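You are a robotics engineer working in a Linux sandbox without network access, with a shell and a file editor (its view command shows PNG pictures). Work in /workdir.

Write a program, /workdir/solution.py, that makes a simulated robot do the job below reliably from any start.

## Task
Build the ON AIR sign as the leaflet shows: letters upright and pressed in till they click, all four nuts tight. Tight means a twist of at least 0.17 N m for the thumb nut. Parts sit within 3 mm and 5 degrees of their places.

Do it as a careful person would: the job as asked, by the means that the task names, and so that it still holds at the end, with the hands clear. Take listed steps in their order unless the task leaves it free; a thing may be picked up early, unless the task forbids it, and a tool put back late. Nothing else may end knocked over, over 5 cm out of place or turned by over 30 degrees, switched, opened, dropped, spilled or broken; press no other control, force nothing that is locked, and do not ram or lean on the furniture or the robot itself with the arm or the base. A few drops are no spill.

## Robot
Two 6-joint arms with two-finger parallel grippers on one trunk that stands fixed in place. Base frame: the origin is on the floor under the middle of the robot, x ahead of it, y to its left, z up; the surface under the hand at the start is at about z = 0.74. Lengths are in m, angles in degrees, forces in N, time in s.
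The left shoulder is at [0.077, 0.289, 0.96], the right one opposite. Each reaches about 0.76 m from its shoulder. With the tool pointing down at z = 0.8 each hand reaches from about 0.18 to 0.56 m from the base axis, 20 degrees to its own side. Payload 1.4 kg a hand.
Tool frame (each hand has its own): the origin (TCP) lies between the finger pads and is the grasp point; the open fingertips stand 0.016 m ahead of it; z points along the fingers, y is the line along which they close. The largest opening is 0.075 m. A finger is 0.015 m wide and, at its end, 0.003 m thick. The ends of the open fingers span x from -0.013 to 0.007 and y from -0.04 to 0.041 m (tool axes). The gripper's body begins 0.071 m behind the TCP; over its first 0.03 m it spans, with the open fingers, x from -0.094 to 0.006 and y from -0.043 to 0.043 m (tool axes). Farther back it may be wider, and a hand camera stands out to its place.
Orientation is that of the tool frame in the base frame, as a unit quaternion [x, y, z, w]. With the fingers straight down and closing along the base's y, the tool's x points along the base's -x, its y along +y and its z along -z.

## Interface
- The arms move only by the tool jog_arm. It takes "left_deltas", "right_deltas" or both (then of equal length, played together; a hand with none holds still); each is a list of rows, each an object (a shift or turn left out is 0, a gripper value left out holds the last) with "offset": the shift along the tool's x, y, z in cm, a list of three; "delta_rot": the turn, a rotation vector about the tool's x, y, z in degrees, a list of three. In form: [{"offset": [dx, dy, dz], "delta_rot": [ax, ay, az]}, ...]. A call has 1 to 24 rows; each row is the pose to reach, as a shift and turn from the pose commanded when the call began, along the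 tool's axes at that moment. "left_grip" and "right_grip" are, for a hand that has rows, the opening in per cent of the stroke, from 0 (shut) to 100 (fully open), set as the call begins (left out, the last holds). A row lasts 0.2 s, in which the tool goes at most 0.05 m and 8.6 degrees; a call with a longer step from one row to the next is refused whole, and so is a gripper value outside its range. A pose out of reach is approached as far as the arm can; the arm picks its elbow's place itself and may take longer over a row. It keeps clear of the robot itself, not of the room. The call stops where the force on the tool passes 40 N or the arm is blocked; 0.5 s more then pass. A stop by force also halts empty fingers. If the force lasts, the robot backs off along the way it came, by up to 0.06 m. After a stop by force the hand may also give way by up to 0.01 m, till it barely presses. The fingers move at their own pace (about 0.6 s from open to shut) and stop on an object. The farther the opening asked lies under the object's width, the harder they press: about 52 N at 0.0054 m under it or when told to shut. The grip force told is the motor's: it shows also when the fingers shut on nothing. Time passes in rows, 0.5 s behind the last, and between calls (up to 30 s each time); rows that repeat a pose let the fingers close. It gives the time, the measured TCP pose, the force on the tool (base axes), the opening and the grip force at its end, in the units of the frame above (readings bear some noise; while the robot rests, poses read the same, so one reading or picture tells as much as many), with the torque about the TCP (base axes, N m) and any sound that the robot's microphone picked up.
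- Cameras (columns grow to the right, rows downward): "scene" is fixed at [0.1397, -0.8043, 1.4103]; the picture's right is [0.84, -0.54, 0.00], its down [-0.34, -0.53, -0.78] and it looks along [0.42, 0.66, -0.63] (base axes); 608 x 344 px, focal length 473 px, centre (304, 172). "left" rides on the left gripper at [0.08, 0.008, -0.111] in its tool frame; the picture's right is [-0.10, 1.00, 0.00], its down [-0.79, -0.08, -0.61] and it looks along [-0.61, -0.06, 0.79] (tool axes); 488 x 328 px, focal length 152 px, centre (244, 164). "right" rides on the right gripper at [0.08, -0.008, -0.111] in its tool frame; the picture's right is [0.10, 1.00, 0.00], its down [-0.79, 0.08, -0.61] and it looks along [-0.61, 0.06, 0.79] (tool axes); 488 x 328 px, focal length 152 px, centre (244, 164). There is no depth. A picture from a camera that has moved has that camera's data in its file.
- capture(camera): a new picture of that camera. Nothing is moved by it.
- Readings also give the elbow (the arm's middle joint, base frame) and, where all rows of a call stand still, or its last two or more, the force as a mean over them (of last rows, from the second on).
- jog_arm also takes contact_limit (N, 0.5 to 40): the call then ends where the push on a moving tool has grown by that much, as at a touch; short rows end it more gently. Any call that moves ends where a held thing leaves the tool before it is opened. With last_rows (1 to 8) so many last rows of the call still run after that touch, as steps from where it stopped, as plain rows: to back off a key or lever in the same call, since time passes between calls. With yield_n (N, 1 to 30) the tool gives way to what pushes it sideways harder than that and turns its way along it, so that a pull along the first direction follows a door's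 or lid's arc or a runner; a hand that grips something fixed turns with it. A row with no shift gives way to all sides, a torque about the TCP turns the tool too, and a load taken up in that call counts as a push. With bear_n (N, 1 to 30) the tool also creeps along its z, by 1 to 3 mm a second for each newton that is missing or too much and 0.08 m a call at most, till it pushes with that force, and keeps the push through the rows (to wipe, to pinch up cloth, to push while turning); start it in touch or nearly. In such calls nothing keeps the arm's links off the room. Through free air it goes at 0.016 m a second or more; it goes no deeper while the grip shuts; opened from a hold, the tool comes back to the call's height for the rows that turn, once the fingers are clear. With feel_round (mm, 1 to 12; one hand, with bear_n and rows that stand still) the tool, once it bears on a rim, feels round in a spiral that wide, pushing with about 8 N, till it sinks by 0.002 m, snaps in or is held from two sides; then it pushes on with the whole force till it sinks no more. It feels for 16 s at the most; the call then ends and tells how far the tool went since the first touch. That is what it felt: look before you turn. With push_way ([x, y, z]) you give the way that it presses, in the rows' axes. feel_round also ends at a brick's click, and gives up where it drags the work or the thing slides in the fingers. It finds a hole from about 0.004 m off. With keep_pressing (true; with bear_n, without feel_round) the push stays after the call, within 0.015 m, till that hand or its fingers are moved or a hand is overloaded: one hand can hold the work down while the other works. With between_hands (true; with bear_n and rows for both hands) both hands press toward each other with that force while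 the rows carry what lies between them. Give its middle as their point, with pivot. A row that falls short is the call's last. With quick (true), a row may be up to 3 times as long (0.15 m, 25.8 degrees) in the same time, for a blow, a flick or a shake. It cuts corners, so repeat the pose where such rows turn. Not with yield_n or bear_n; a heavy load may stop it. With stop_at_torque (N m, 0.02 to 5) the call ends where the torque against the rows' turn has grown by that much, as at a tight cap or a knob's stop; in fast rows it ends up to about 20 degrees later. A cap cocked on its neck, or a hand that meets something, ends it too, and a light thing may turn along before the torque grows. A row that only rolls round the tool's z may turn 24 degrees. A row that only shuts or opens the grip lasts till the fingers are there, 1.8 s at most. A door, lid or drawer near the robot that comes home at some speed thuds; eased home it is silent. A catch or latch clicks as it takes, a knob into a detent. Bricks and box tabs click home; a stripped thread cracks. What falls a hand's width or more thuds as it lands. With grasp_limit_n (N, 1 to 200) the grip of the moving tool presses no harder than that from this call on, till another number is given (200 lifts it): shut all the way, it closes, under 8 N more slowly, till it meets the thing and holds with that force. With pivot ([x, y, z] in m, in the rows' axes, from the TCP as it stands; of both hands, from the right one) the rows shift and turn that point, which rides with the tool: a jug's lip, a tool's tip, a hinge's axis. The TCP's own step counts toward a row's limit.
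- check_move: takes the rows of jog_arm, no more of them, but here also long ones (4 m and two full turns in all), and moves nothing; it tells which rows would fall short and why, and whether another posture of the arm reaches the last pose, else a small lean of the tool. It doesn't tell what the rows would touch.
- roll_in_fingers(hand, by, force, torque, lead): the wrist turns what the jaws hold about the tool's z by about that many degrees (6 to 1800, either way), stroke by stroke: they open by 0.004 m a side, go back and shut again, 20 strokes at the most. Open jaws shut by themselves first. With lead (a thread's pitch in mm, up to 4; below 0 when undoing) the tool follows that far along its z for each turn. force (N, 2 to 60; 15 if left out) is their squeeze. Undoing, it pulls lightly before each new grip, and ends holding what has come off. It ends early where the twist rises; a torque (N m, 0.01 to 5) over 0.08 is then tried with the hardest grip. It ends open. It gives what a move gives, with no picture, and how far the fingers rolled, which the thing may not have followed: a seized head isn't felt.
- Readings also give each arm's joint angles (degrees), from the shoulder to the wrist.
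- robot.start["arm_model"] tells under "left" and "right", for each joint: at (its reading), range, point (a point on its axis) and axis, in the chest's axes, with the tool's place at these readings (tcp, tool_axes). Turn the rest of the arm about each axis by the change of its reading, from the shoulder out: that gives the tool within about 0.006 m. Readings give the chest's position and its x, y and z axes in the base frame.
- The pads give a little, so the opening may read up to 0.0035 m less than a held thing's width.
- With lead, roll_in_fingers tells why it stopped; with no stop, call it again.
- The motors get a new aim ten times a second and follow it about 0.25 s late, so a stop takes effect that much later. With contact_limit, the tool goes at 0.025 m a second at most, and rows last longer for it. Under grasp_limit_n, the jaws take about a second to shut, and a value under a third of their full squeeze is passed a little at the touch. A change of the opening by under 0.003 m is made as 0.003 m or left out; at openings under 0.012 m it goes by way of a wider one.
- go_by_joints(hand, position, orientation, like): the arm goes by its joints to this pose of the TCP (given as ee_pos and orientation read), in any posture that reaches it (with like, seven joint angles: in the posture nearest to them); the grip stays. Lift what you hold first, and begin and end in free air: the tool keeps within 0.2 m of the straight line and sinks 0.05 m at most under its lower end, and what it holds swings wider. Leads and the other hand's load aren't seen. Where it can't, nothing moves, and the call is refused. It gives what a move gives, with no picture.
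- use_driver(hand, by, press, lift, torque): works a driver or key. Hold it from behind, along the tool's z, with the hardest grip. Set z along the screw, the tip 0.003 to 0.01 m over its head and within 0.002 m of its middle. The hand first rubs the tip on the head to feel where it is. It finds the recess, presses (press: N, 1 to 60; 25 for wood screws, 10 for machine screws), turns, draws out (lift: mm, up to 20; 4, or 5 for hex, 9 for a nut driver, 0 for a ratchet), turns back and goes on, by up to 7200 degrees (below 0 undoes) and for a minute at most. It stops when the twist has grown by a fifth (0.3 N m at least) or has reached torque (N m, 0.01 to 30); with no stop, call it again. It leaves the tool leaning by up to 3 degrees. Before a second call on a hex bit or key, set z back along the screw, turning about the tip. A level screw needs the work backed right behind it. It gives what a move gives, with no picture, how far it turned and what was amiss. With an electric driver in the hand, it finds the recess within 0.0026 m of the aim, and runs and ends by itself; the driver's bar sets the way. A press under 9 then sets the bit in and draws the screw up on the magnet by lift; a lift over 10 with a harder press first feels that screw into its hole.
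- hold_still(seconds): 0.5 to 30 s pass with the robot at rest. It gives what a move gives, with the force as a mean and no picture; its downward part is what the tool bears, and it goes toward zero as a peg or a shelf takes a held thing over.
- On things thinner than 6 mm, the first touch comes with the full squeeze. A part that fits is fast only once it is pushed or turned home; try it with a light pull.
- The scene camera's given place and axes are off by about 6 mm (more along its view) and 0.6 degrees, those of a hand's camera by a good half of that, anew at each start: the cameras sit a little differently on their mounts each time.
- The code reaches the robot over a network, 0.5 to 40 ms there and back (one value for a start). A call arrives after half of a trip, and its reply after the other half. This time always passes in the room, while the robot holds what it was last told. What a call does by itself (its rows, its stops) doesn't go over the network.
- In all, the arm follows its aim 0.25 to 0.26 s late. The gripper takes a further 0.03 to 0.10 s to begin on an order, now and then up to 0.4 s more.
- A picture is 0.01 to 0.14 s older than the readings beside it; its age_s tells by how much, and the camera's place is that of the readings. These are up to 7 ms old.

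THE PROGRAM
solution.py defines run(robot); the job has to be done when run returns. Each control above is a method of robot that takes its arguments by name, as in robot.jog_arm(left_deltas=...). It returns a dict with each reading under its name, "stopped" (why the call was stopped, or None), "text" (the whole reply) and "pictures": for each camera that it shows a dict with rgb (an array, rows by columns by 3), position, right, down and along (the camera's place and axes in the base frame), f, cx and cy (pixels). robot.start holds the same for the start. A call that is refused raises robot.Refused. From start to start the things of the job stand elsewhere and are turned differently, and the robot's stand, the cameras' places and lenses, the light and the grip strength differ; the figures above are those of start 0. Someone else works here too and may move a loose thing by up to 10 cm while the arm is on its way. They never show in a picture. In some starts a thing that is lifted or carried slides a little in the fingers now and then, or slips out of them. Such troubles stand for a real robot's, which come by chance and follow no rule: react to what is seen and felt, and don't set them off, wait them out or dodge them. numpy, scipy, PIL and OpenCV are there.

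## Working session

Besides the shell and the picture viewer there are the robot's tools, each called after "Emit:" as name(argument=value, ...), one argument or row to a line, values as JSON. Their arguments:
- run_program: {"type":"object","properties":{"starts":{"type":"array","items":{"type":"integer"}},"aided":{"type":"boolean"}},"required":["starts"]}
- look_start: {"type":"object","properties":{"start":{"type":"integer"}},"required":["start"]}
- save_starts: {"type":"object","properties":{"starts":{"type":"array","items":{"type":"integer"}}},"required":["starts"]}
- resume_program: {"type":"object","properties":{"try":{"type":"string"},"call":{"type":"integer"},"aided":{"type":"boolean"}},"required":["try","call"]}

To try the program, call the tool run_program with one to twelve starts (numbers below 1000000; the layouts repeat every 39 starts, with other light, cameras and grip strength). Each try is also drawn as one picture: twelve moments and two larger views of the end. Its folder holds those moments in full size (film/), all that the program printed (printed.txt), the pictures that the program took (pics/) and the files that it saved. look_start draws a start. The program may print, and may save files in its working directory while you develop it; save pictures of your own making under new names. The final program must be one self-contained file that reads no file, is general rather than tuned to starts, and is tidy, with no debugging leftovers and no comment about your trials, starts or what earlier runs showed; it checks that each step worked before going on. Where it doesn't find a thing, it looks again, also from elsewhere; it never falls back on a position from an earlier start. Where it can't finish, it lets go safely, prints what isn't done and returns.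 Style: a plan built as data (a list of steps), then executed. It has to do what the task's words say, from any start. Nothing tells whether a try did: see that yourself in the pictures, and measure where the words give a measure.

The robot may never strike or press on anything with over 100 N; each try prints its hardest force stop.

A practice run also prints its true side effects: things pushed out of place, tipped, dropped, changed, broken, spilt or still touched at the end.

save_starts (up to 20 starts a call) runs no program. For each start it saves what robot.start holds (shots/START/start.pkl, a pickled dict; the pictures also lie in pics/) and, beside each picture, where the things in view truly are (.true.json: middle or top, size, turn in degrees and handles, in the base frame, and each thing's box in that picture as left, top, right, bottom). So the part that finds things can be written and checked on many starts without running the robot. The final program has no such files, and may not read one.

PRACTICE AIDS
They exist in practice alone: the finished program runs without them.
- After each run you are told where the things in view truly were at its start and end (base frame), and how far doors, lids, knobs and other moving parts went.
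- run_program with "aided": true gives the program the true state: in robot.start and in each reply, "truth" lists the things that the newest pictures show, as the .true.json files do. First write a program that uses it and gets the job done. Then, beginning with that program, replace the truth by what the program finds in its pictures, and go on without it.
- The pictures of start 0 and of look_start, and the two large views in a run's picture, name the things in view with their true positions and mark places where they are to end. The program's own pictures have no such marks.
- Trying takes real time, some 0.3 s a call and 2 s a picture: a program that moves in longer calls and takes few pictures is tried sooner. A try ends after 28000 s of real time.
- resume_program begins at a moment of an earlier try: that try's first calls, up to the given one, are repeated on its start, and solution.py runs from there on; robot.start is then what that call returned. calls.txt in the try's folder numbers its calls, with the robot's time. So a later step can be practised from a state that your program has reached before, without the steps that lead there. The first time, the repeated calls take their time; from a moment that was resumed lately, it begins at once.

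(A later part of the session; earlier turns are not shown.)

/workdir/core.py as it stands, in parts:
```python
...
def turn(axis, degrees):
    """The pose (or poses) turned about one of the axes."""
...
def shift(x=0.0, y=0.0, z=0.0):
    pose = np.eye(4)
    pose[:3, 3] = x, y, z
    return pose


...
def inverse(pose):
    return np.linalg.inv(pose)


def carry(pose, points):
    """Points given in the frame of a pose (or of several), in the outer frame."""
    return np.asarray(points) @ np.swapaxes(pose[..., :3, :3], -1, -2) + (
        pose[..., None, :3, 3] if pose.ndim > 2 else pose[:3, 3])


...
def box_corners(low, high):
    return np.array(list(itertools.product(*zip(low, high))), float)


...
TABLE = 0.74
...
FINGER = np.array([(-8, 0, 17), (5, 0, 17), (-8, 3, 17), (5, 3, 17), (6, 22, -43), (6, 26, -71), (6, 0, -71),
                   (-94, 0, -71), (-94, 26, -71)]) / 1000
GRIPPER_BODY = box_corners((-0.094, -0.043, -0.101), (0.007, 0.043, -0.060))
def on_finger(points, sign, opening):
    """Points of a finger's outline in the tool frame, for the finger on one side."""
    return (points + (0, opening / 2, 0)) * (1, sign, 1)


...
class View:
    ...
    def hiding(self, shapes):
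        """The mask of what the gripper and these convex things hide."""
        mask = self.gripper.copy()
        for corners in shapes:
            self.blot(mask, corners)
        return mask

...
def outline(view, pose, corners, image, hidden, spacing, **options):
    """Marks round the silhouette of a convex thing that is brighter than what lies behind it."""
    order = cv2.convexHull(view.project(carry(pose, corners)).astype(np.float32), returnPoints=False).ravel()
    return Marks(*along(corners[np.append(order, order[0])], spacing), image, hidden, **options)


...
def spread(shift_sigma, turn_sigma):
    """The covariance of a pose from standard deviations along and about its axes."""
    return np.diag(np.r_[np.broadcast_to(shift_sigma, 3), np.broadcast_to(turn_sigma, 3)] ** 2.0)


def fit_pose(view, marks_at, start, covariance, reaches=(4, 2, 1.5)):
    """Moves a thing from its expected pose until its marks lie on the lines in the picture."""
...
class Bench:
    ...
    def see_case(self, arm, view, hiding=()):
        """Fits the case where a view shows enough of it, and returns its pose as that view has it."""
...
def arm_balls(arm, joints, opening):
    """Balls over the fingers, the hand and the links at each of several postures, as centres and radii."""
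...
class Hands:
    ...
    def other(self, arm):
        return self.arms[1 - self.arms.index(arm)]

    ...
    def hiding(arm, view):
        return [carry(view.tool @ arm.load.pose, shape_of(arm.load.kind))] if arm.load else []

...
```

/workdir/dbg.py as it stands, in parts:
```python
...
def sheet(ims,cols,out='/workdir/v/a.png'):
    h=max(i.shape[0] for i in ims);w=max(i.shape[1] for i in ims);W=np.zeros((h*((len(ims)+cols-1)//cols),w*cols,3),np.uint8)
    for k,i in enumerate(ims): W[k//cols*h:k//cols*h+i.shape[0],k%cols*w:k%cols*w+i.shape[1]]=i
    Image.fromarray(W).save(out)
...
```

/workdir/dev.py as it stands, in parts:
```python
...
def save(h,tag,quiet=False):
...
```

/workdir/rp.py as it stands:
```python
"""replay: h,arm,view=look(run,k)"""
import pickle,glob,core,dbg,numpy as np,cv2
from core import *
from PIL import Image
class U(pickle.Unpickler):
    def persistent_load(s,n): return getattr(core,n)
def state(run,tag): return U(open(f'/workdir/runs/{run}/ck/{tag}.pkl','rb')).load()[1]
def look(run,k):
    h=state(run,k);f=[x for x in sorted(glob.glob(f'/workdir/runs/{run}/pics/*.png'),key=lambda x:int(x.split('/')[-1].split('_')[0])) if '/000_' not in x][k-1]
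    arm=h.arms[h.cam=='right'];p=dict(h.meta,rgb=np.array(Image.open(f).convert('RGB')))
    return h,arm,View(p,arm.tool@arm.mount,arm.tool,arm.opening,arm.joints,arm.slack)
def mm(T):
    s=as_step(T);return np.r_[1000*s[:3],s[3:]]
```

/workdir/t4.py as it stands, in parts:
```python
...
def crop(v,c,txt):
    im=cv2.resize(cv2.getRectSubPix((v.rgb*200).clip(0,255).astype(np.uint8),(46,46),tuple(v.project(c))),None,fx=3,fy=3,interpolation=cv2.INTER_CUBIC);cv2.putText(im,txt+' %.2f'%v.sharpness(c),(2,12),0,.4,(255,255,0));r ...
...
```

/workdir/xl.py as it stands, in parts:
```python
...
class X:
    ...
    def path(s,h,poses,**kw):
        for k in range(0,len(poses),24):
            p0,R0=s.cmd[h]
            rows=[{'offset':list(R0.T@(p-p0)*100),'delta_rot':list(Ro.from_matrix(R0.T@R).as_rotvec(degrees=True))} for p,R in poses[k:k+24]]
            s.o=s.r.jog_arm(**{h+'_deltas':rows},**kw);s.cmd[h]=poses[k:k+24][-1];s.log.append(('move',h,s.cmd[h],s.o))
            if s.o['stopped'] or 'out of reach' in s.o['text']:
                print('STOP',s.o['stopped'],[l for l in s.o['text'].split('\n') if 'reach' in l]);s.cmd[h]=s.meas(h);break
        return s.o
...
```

View /workdir/v/a.png

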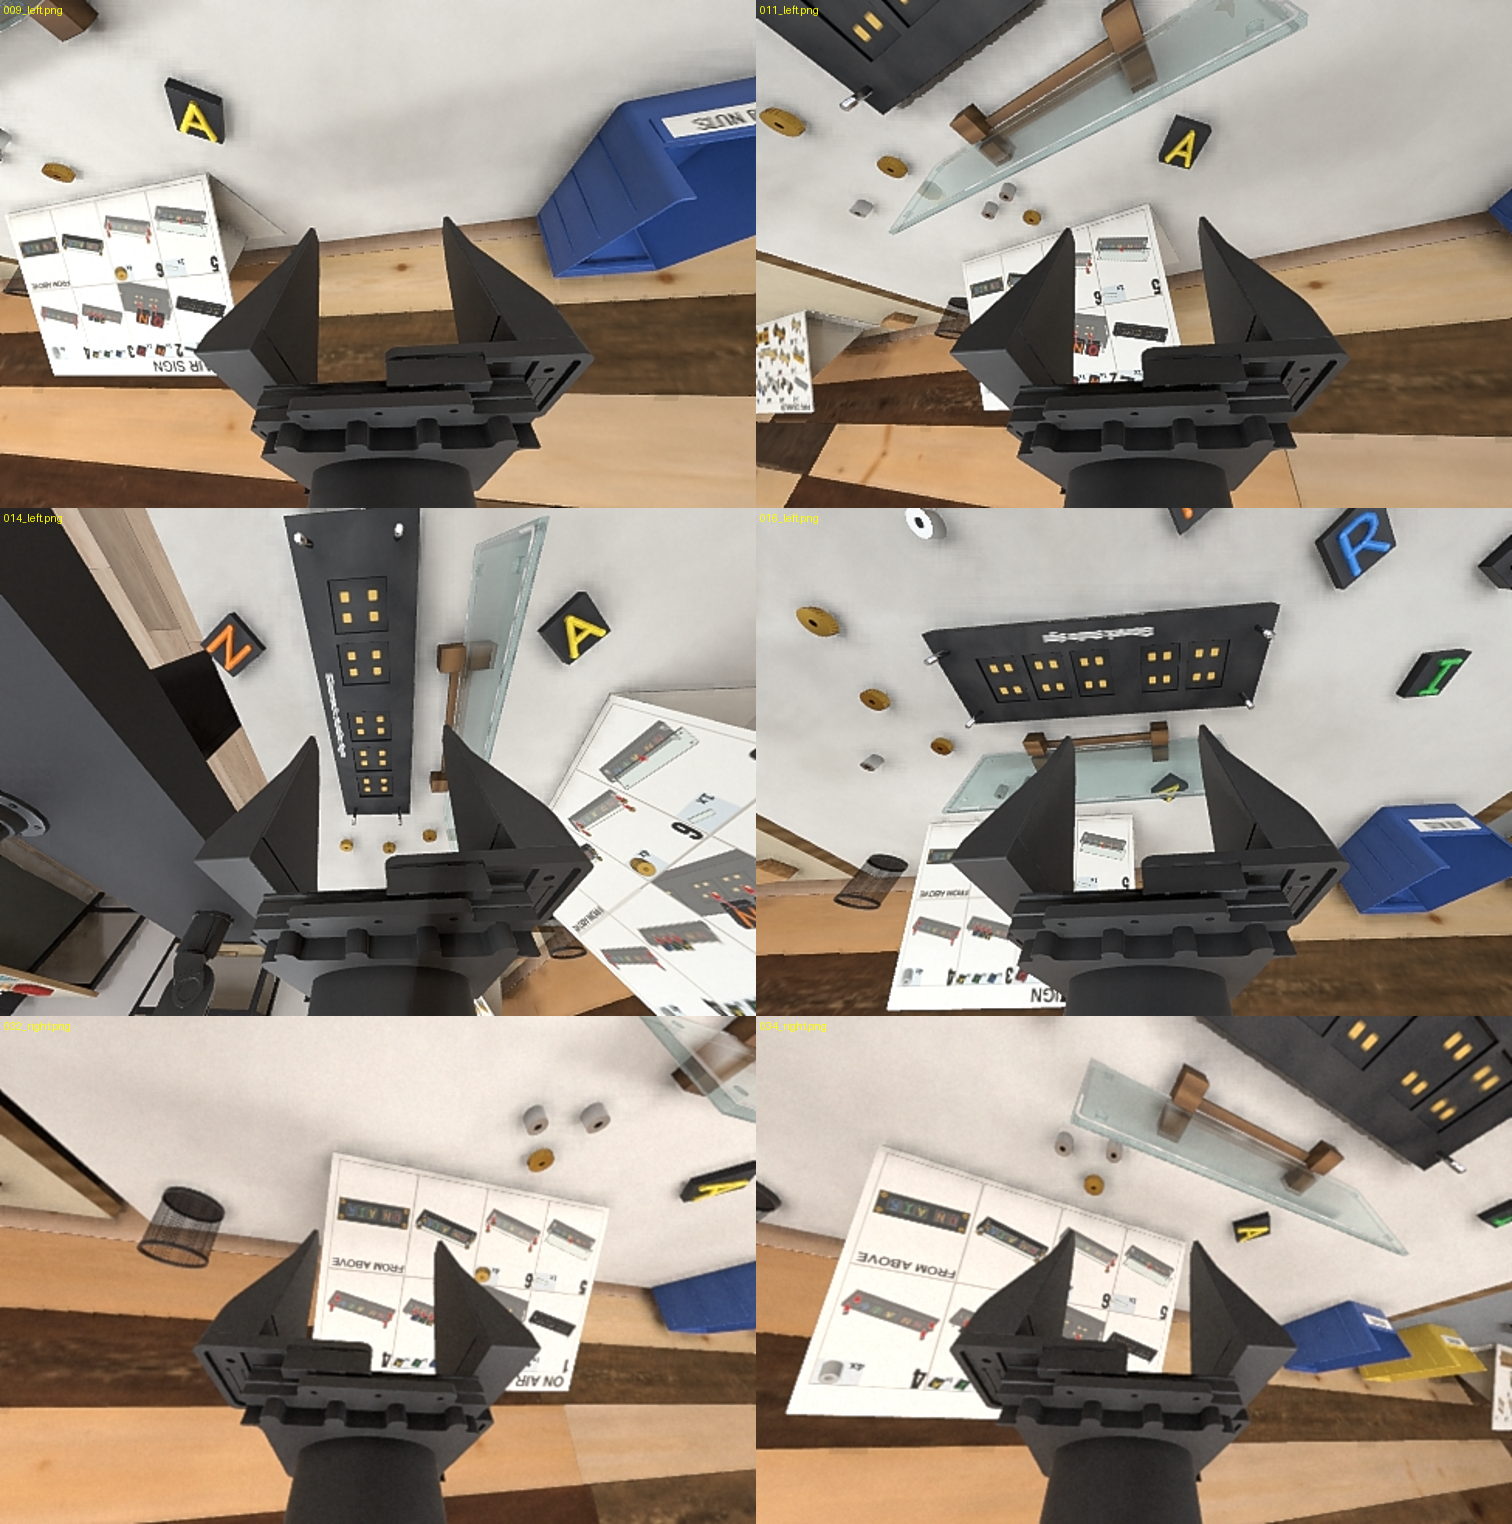

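```bash
cd /workdir; python3 - <<'E'
import sys;sys.path.insert(0,'/workdir')
from PIL import Image
import glob
A=Image.open('runs/021_start4/pics/011_left.png').convert('RGB').crop((220,0,370,80)).resize((1200,640),Image.BICUBIC)
fs=sorted(glob.glob('runs/034_start4/pics/*.png'),key=lambda x:int(x.split('/')[-1].split('_')[0]))
B=Image.open('runs/035_start4/pics/407_left.png').convert('RGB').resize((976,656),Image.BICUBIC)
W=Image.new('RGB',(1200,1296));W.paste(A,(0,0));W.paste(B,(0,640));W.save('v/a.png')
E
```

```text
(no output)
```

View /workdir/v/a.png

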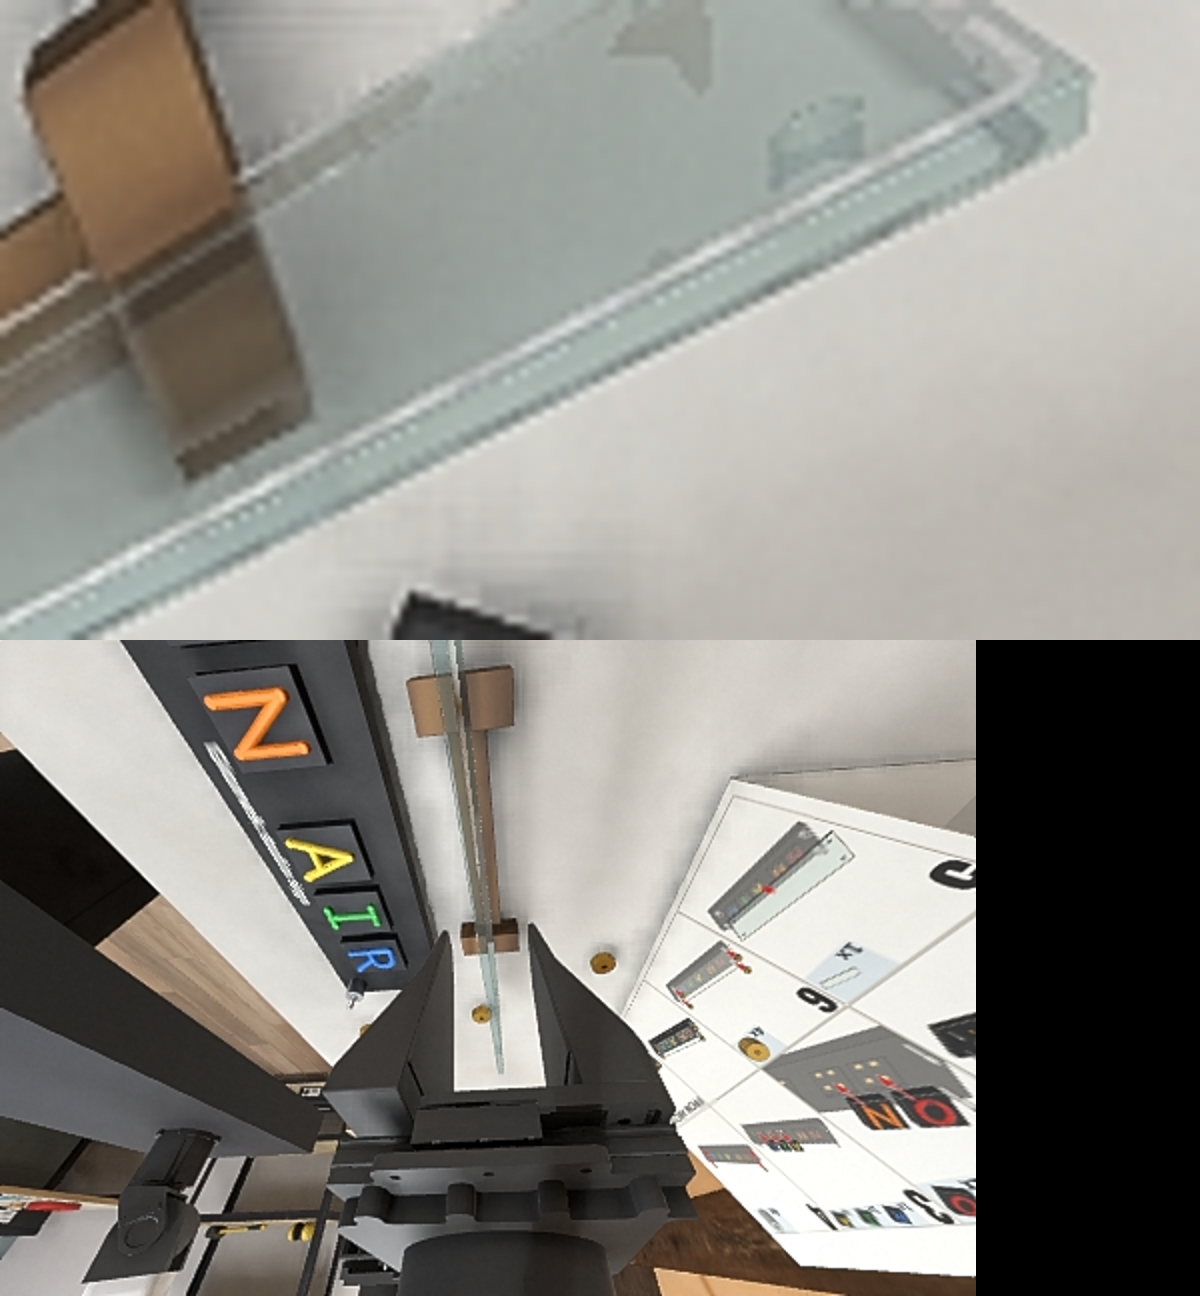

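```bash
cd /workdir; cat > z3.py <<'E'
from rp import *
import sys
ov=dbg.spy(core)
TR={4:(375,41,831,24),5:(373,45,820,24),6:(375,41,817,24),7:(374,42,814,23),8:(375,42,810,18),9:(376,41,804,9),10:(375,42,799.5,0),11:(375,42,799.5,0),12:(375,42,799.5,0)}
for inset in (.0035,.0045,.0055):
  print(inset);ims=[]
  PANE=box_corners((-.18+inset,-.054+inset,.0025),(.18-inset,.054-inset,.0025))[::2]
  for k,(x,y,z,t) in TR.items():
    h,arm,v=look('035_start4',k);b=h.bench;ot=h.other(arm)
    balls,radii,_=arm_balls(ot,ot.joints[None],ot.opening)
    fingers=[carry(ot.tool,on_finger(FINGER,s,ot.opening)) for s in(-1,1)]+[carry(ot.tool,GRIPPER_BODY)]
    case=b.see_case(arm,v,fingers)
    if case is None: case=b.case;print('nocase')
    truth=inverse(shift(.370,.048,TABLE)@turn(Z,-90))@shift(x/1e3,y/1e3,z/1e3)@turn(Z,-90)@turn(X,-t)
    start=case@truth@shift(.003,-.002)
    shade,hidden=-v.rgb[...,0],v.hiding(fingers)
    fit=core.fit_pose(v,lambda pose,reach:[outline(v,pose,PANE,shade,hidden,.008,contrast=.12)],start,spread((.006,.006,.006),(4,2,2)),(8,5,3,2,1.5))
    print(k,mm(inverse(case)@fit.pose)-mm(truth),fit.seen,fit.agreed,'case',mm(case)[[0,1,2,5]], np.sqrt(np.diag(inverse(fit.information)))*[1e3,1e3,1e3,1,1,1])
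    if k in(4,7,9,12): ims.append(ov(scale=3,crop=(1150,420)))
  if inset==.0045: dbg.sheet(ims,1)
E
python3 z3.py
```

```text
0.0035
4 [-0.2   1.18 -1.32 -0.25 -0.41 -0.44] [107] [107] case [372.87  46.04 740.53 -89.29] [0.77 0.3  0.22 0.13 0.2  0.21]
5 [-0.22  0.77 -1.27 -0.3  -0.04 -0.16] [107] [107] case [372.98  46.14 740.4  -89.35] [0.74 0.3  0.24 0.14 0.21 0.21]
6 [ 0.68  0.93 -0.89  0.06 -0.79 -0.11] [107] [106] case [372.94  46.11 740.49 -89.35] [0.79 0.32 0.26 0.15 0.22 0.23]
7 [ 0.33  1.73 -1.16 -0.95 -0.07 -0.32] [107] [104] case [372.96  46.14 740.46 -89.36] [0.8  0.34 0.27 0.16 0.23 0.23]
8 [ 0.29  1.52 -1.58 -0.23 -0.1  -0.37] [104] [102] case [372.97  46.11 740.48 -89.36] [0.7  0.25 0.25 0.15 0.24 0.19]
9 [-0.48  0.94 -0.69 -0.83 -0.25 -0.15] [100] [96] case [372.94  46.09 740.47 -89.35] [0.65 0.22 0.3  0.2  0.24 0.14]
10 [ 0.03  1.44 -1.26 -1.58 -0.23 -0.31] [96] [83] case [372.92  46.07 740.45 -89.35] [0.62 0.17 0.34 0.29 0.26 0.1 ]
11 [-0.02  1.65 -1.72 -1.76 -0.26 -0.31] [97] [75] case [372.92  46.03 740.45 -89.36] [0.7  0.17 0.34 0.31 0.3  0.12]
12 [-0.06  1.58 -1.44 -1.73 -0.28 -0.32] [101] [81] case [372.94  46.09 740.44 -89.36] [0.65 0.17 0.34 0.3  0.28 0.11]
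0.0045
4 [ 0.02  0.35 -0.04  0.31 -0.43 -0.45] [105] [105] case [372.87  46.04 740.53 -89.29] [0.77 0.28 0.21 0.13 0.2  0.21]
5 [ 0.12 -0.02 -0.    0.3  -0.02 -0.14] [105] [105] case [372.98  46.14 740.4  -89.35] [0.73 0.29 0.23 0.14 0.21 0.21]
6 [ 0.76  0.1   0.45  0.65 -0.83 -0.12] [105] [103] case [372.94  46.11 740.49 -89.35] [0.8  0.29 0.24 0.14 0.23 0.22]
7 [ 0.73  0.94  0.12 -0.31 -0.04 -0.3 ] [105] [101] case [372.96  46.14 740.46 -89.36] [0.78 0.31 0.25 0.15 0.22 0.22]
8 [ 0.48  0.58  0.01  0.47 -0.04 -0.33] [102] [100] case [372.97  46.11 740.48 -89.36] [0.7  0.24 0.25 0.16 0.24 0.18]
9 [-0.22  0.07  0.7   0.21 -0.22 -0.14] [98] [94] case [372.94  46.09 740.47 -89.35] [0.6  0.18 0.26 0.19 0.23 0.13]
10 [ 0.32  0.4   0.41 -0.31 -0.1  -0.27] [94] [85] case [372.92  46.07 740.45 -89.35] [0.64 0.14 0.28 0.27 0.28 0.1 ]
11 [ 0.3   0.5   0.12 -0.63 -0.1  -0.26] [95] [81] case [372.92  46.03 740.45 -89.36] [0.74 0.15 0.31 0.31 0.32 0.11]
12 [ 0.25  0.47  0.35 -0.51 -0.15 -0.27] [99] [85] case [372.94  46.09 740.44 -89.36] [0.68 0.15 0.3  0.29 0.3  0.11]
0.0055
4 [-0.25 -0.47  1.2   0.92 -0.53 -0.52] [105] [104] case [372.87  46.04 740.53 -89.29] [0.79 0.29 0.23 0.14 0.21 0.21]
5 [ 0.13 -0.85  1.36  0.92 -0.07 -0.17] [105] [105] case [372.98  46.14 740.4  -89.35] [0.75 0.29 0.24 0.14 0.21 0.21]
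6 [ 0.61 -0.71  1.75  1.28 -0.91 -0.17] [105] [102] case [372.94  46.11 740.49 -89.35] [0.81 0.29 0.24 0.15 0.23 0.23]
7 [ 0.8   0.14  1.42  0.35 -0.08 -0.32] [105] [101] case [372.96  46.14 740.46 -89.36] [0.8  0.3  0.25 0.16 0.23 0.22]
8 [ 0.32 -0.28  1.45  1.26 -0.13 -0.38] [102] [100] case [372.97  46.11 740.48 -89.36] [0.72 0.24 0.26 0.17 0.24 0.19]
9 [-0.21 -0.92  2.35  1.19 -0.33 -0.18] [98] [94] case [372.94  46.09 740.47 -89.35] [0.61 0.19 0.28 0.2  0.24 0.13]
10 [ 0.52 -0.73  1.98  0.57 -0.13 -0.3 ] [94] [87] case [372.92  46.07 740.45 -89.35] [0.85 0.15 0.32 0.31 0.38 0.12]
11 [ 2.24 -0.59  1.13 -0.07  0.7  -0.07] [95] [82] case [372.92  46.03 740.45 -89.36] [0.88 0.14 0.3  0.29 0.39 0.12]
12 [ 2.04 -0.61  1.36  0.06  0.59 -0.1 ] [99] [87] case [372.94  46.09 740.44 -89.36] [0.95 0.14 0.33 0.3  0.42 0.13]
```

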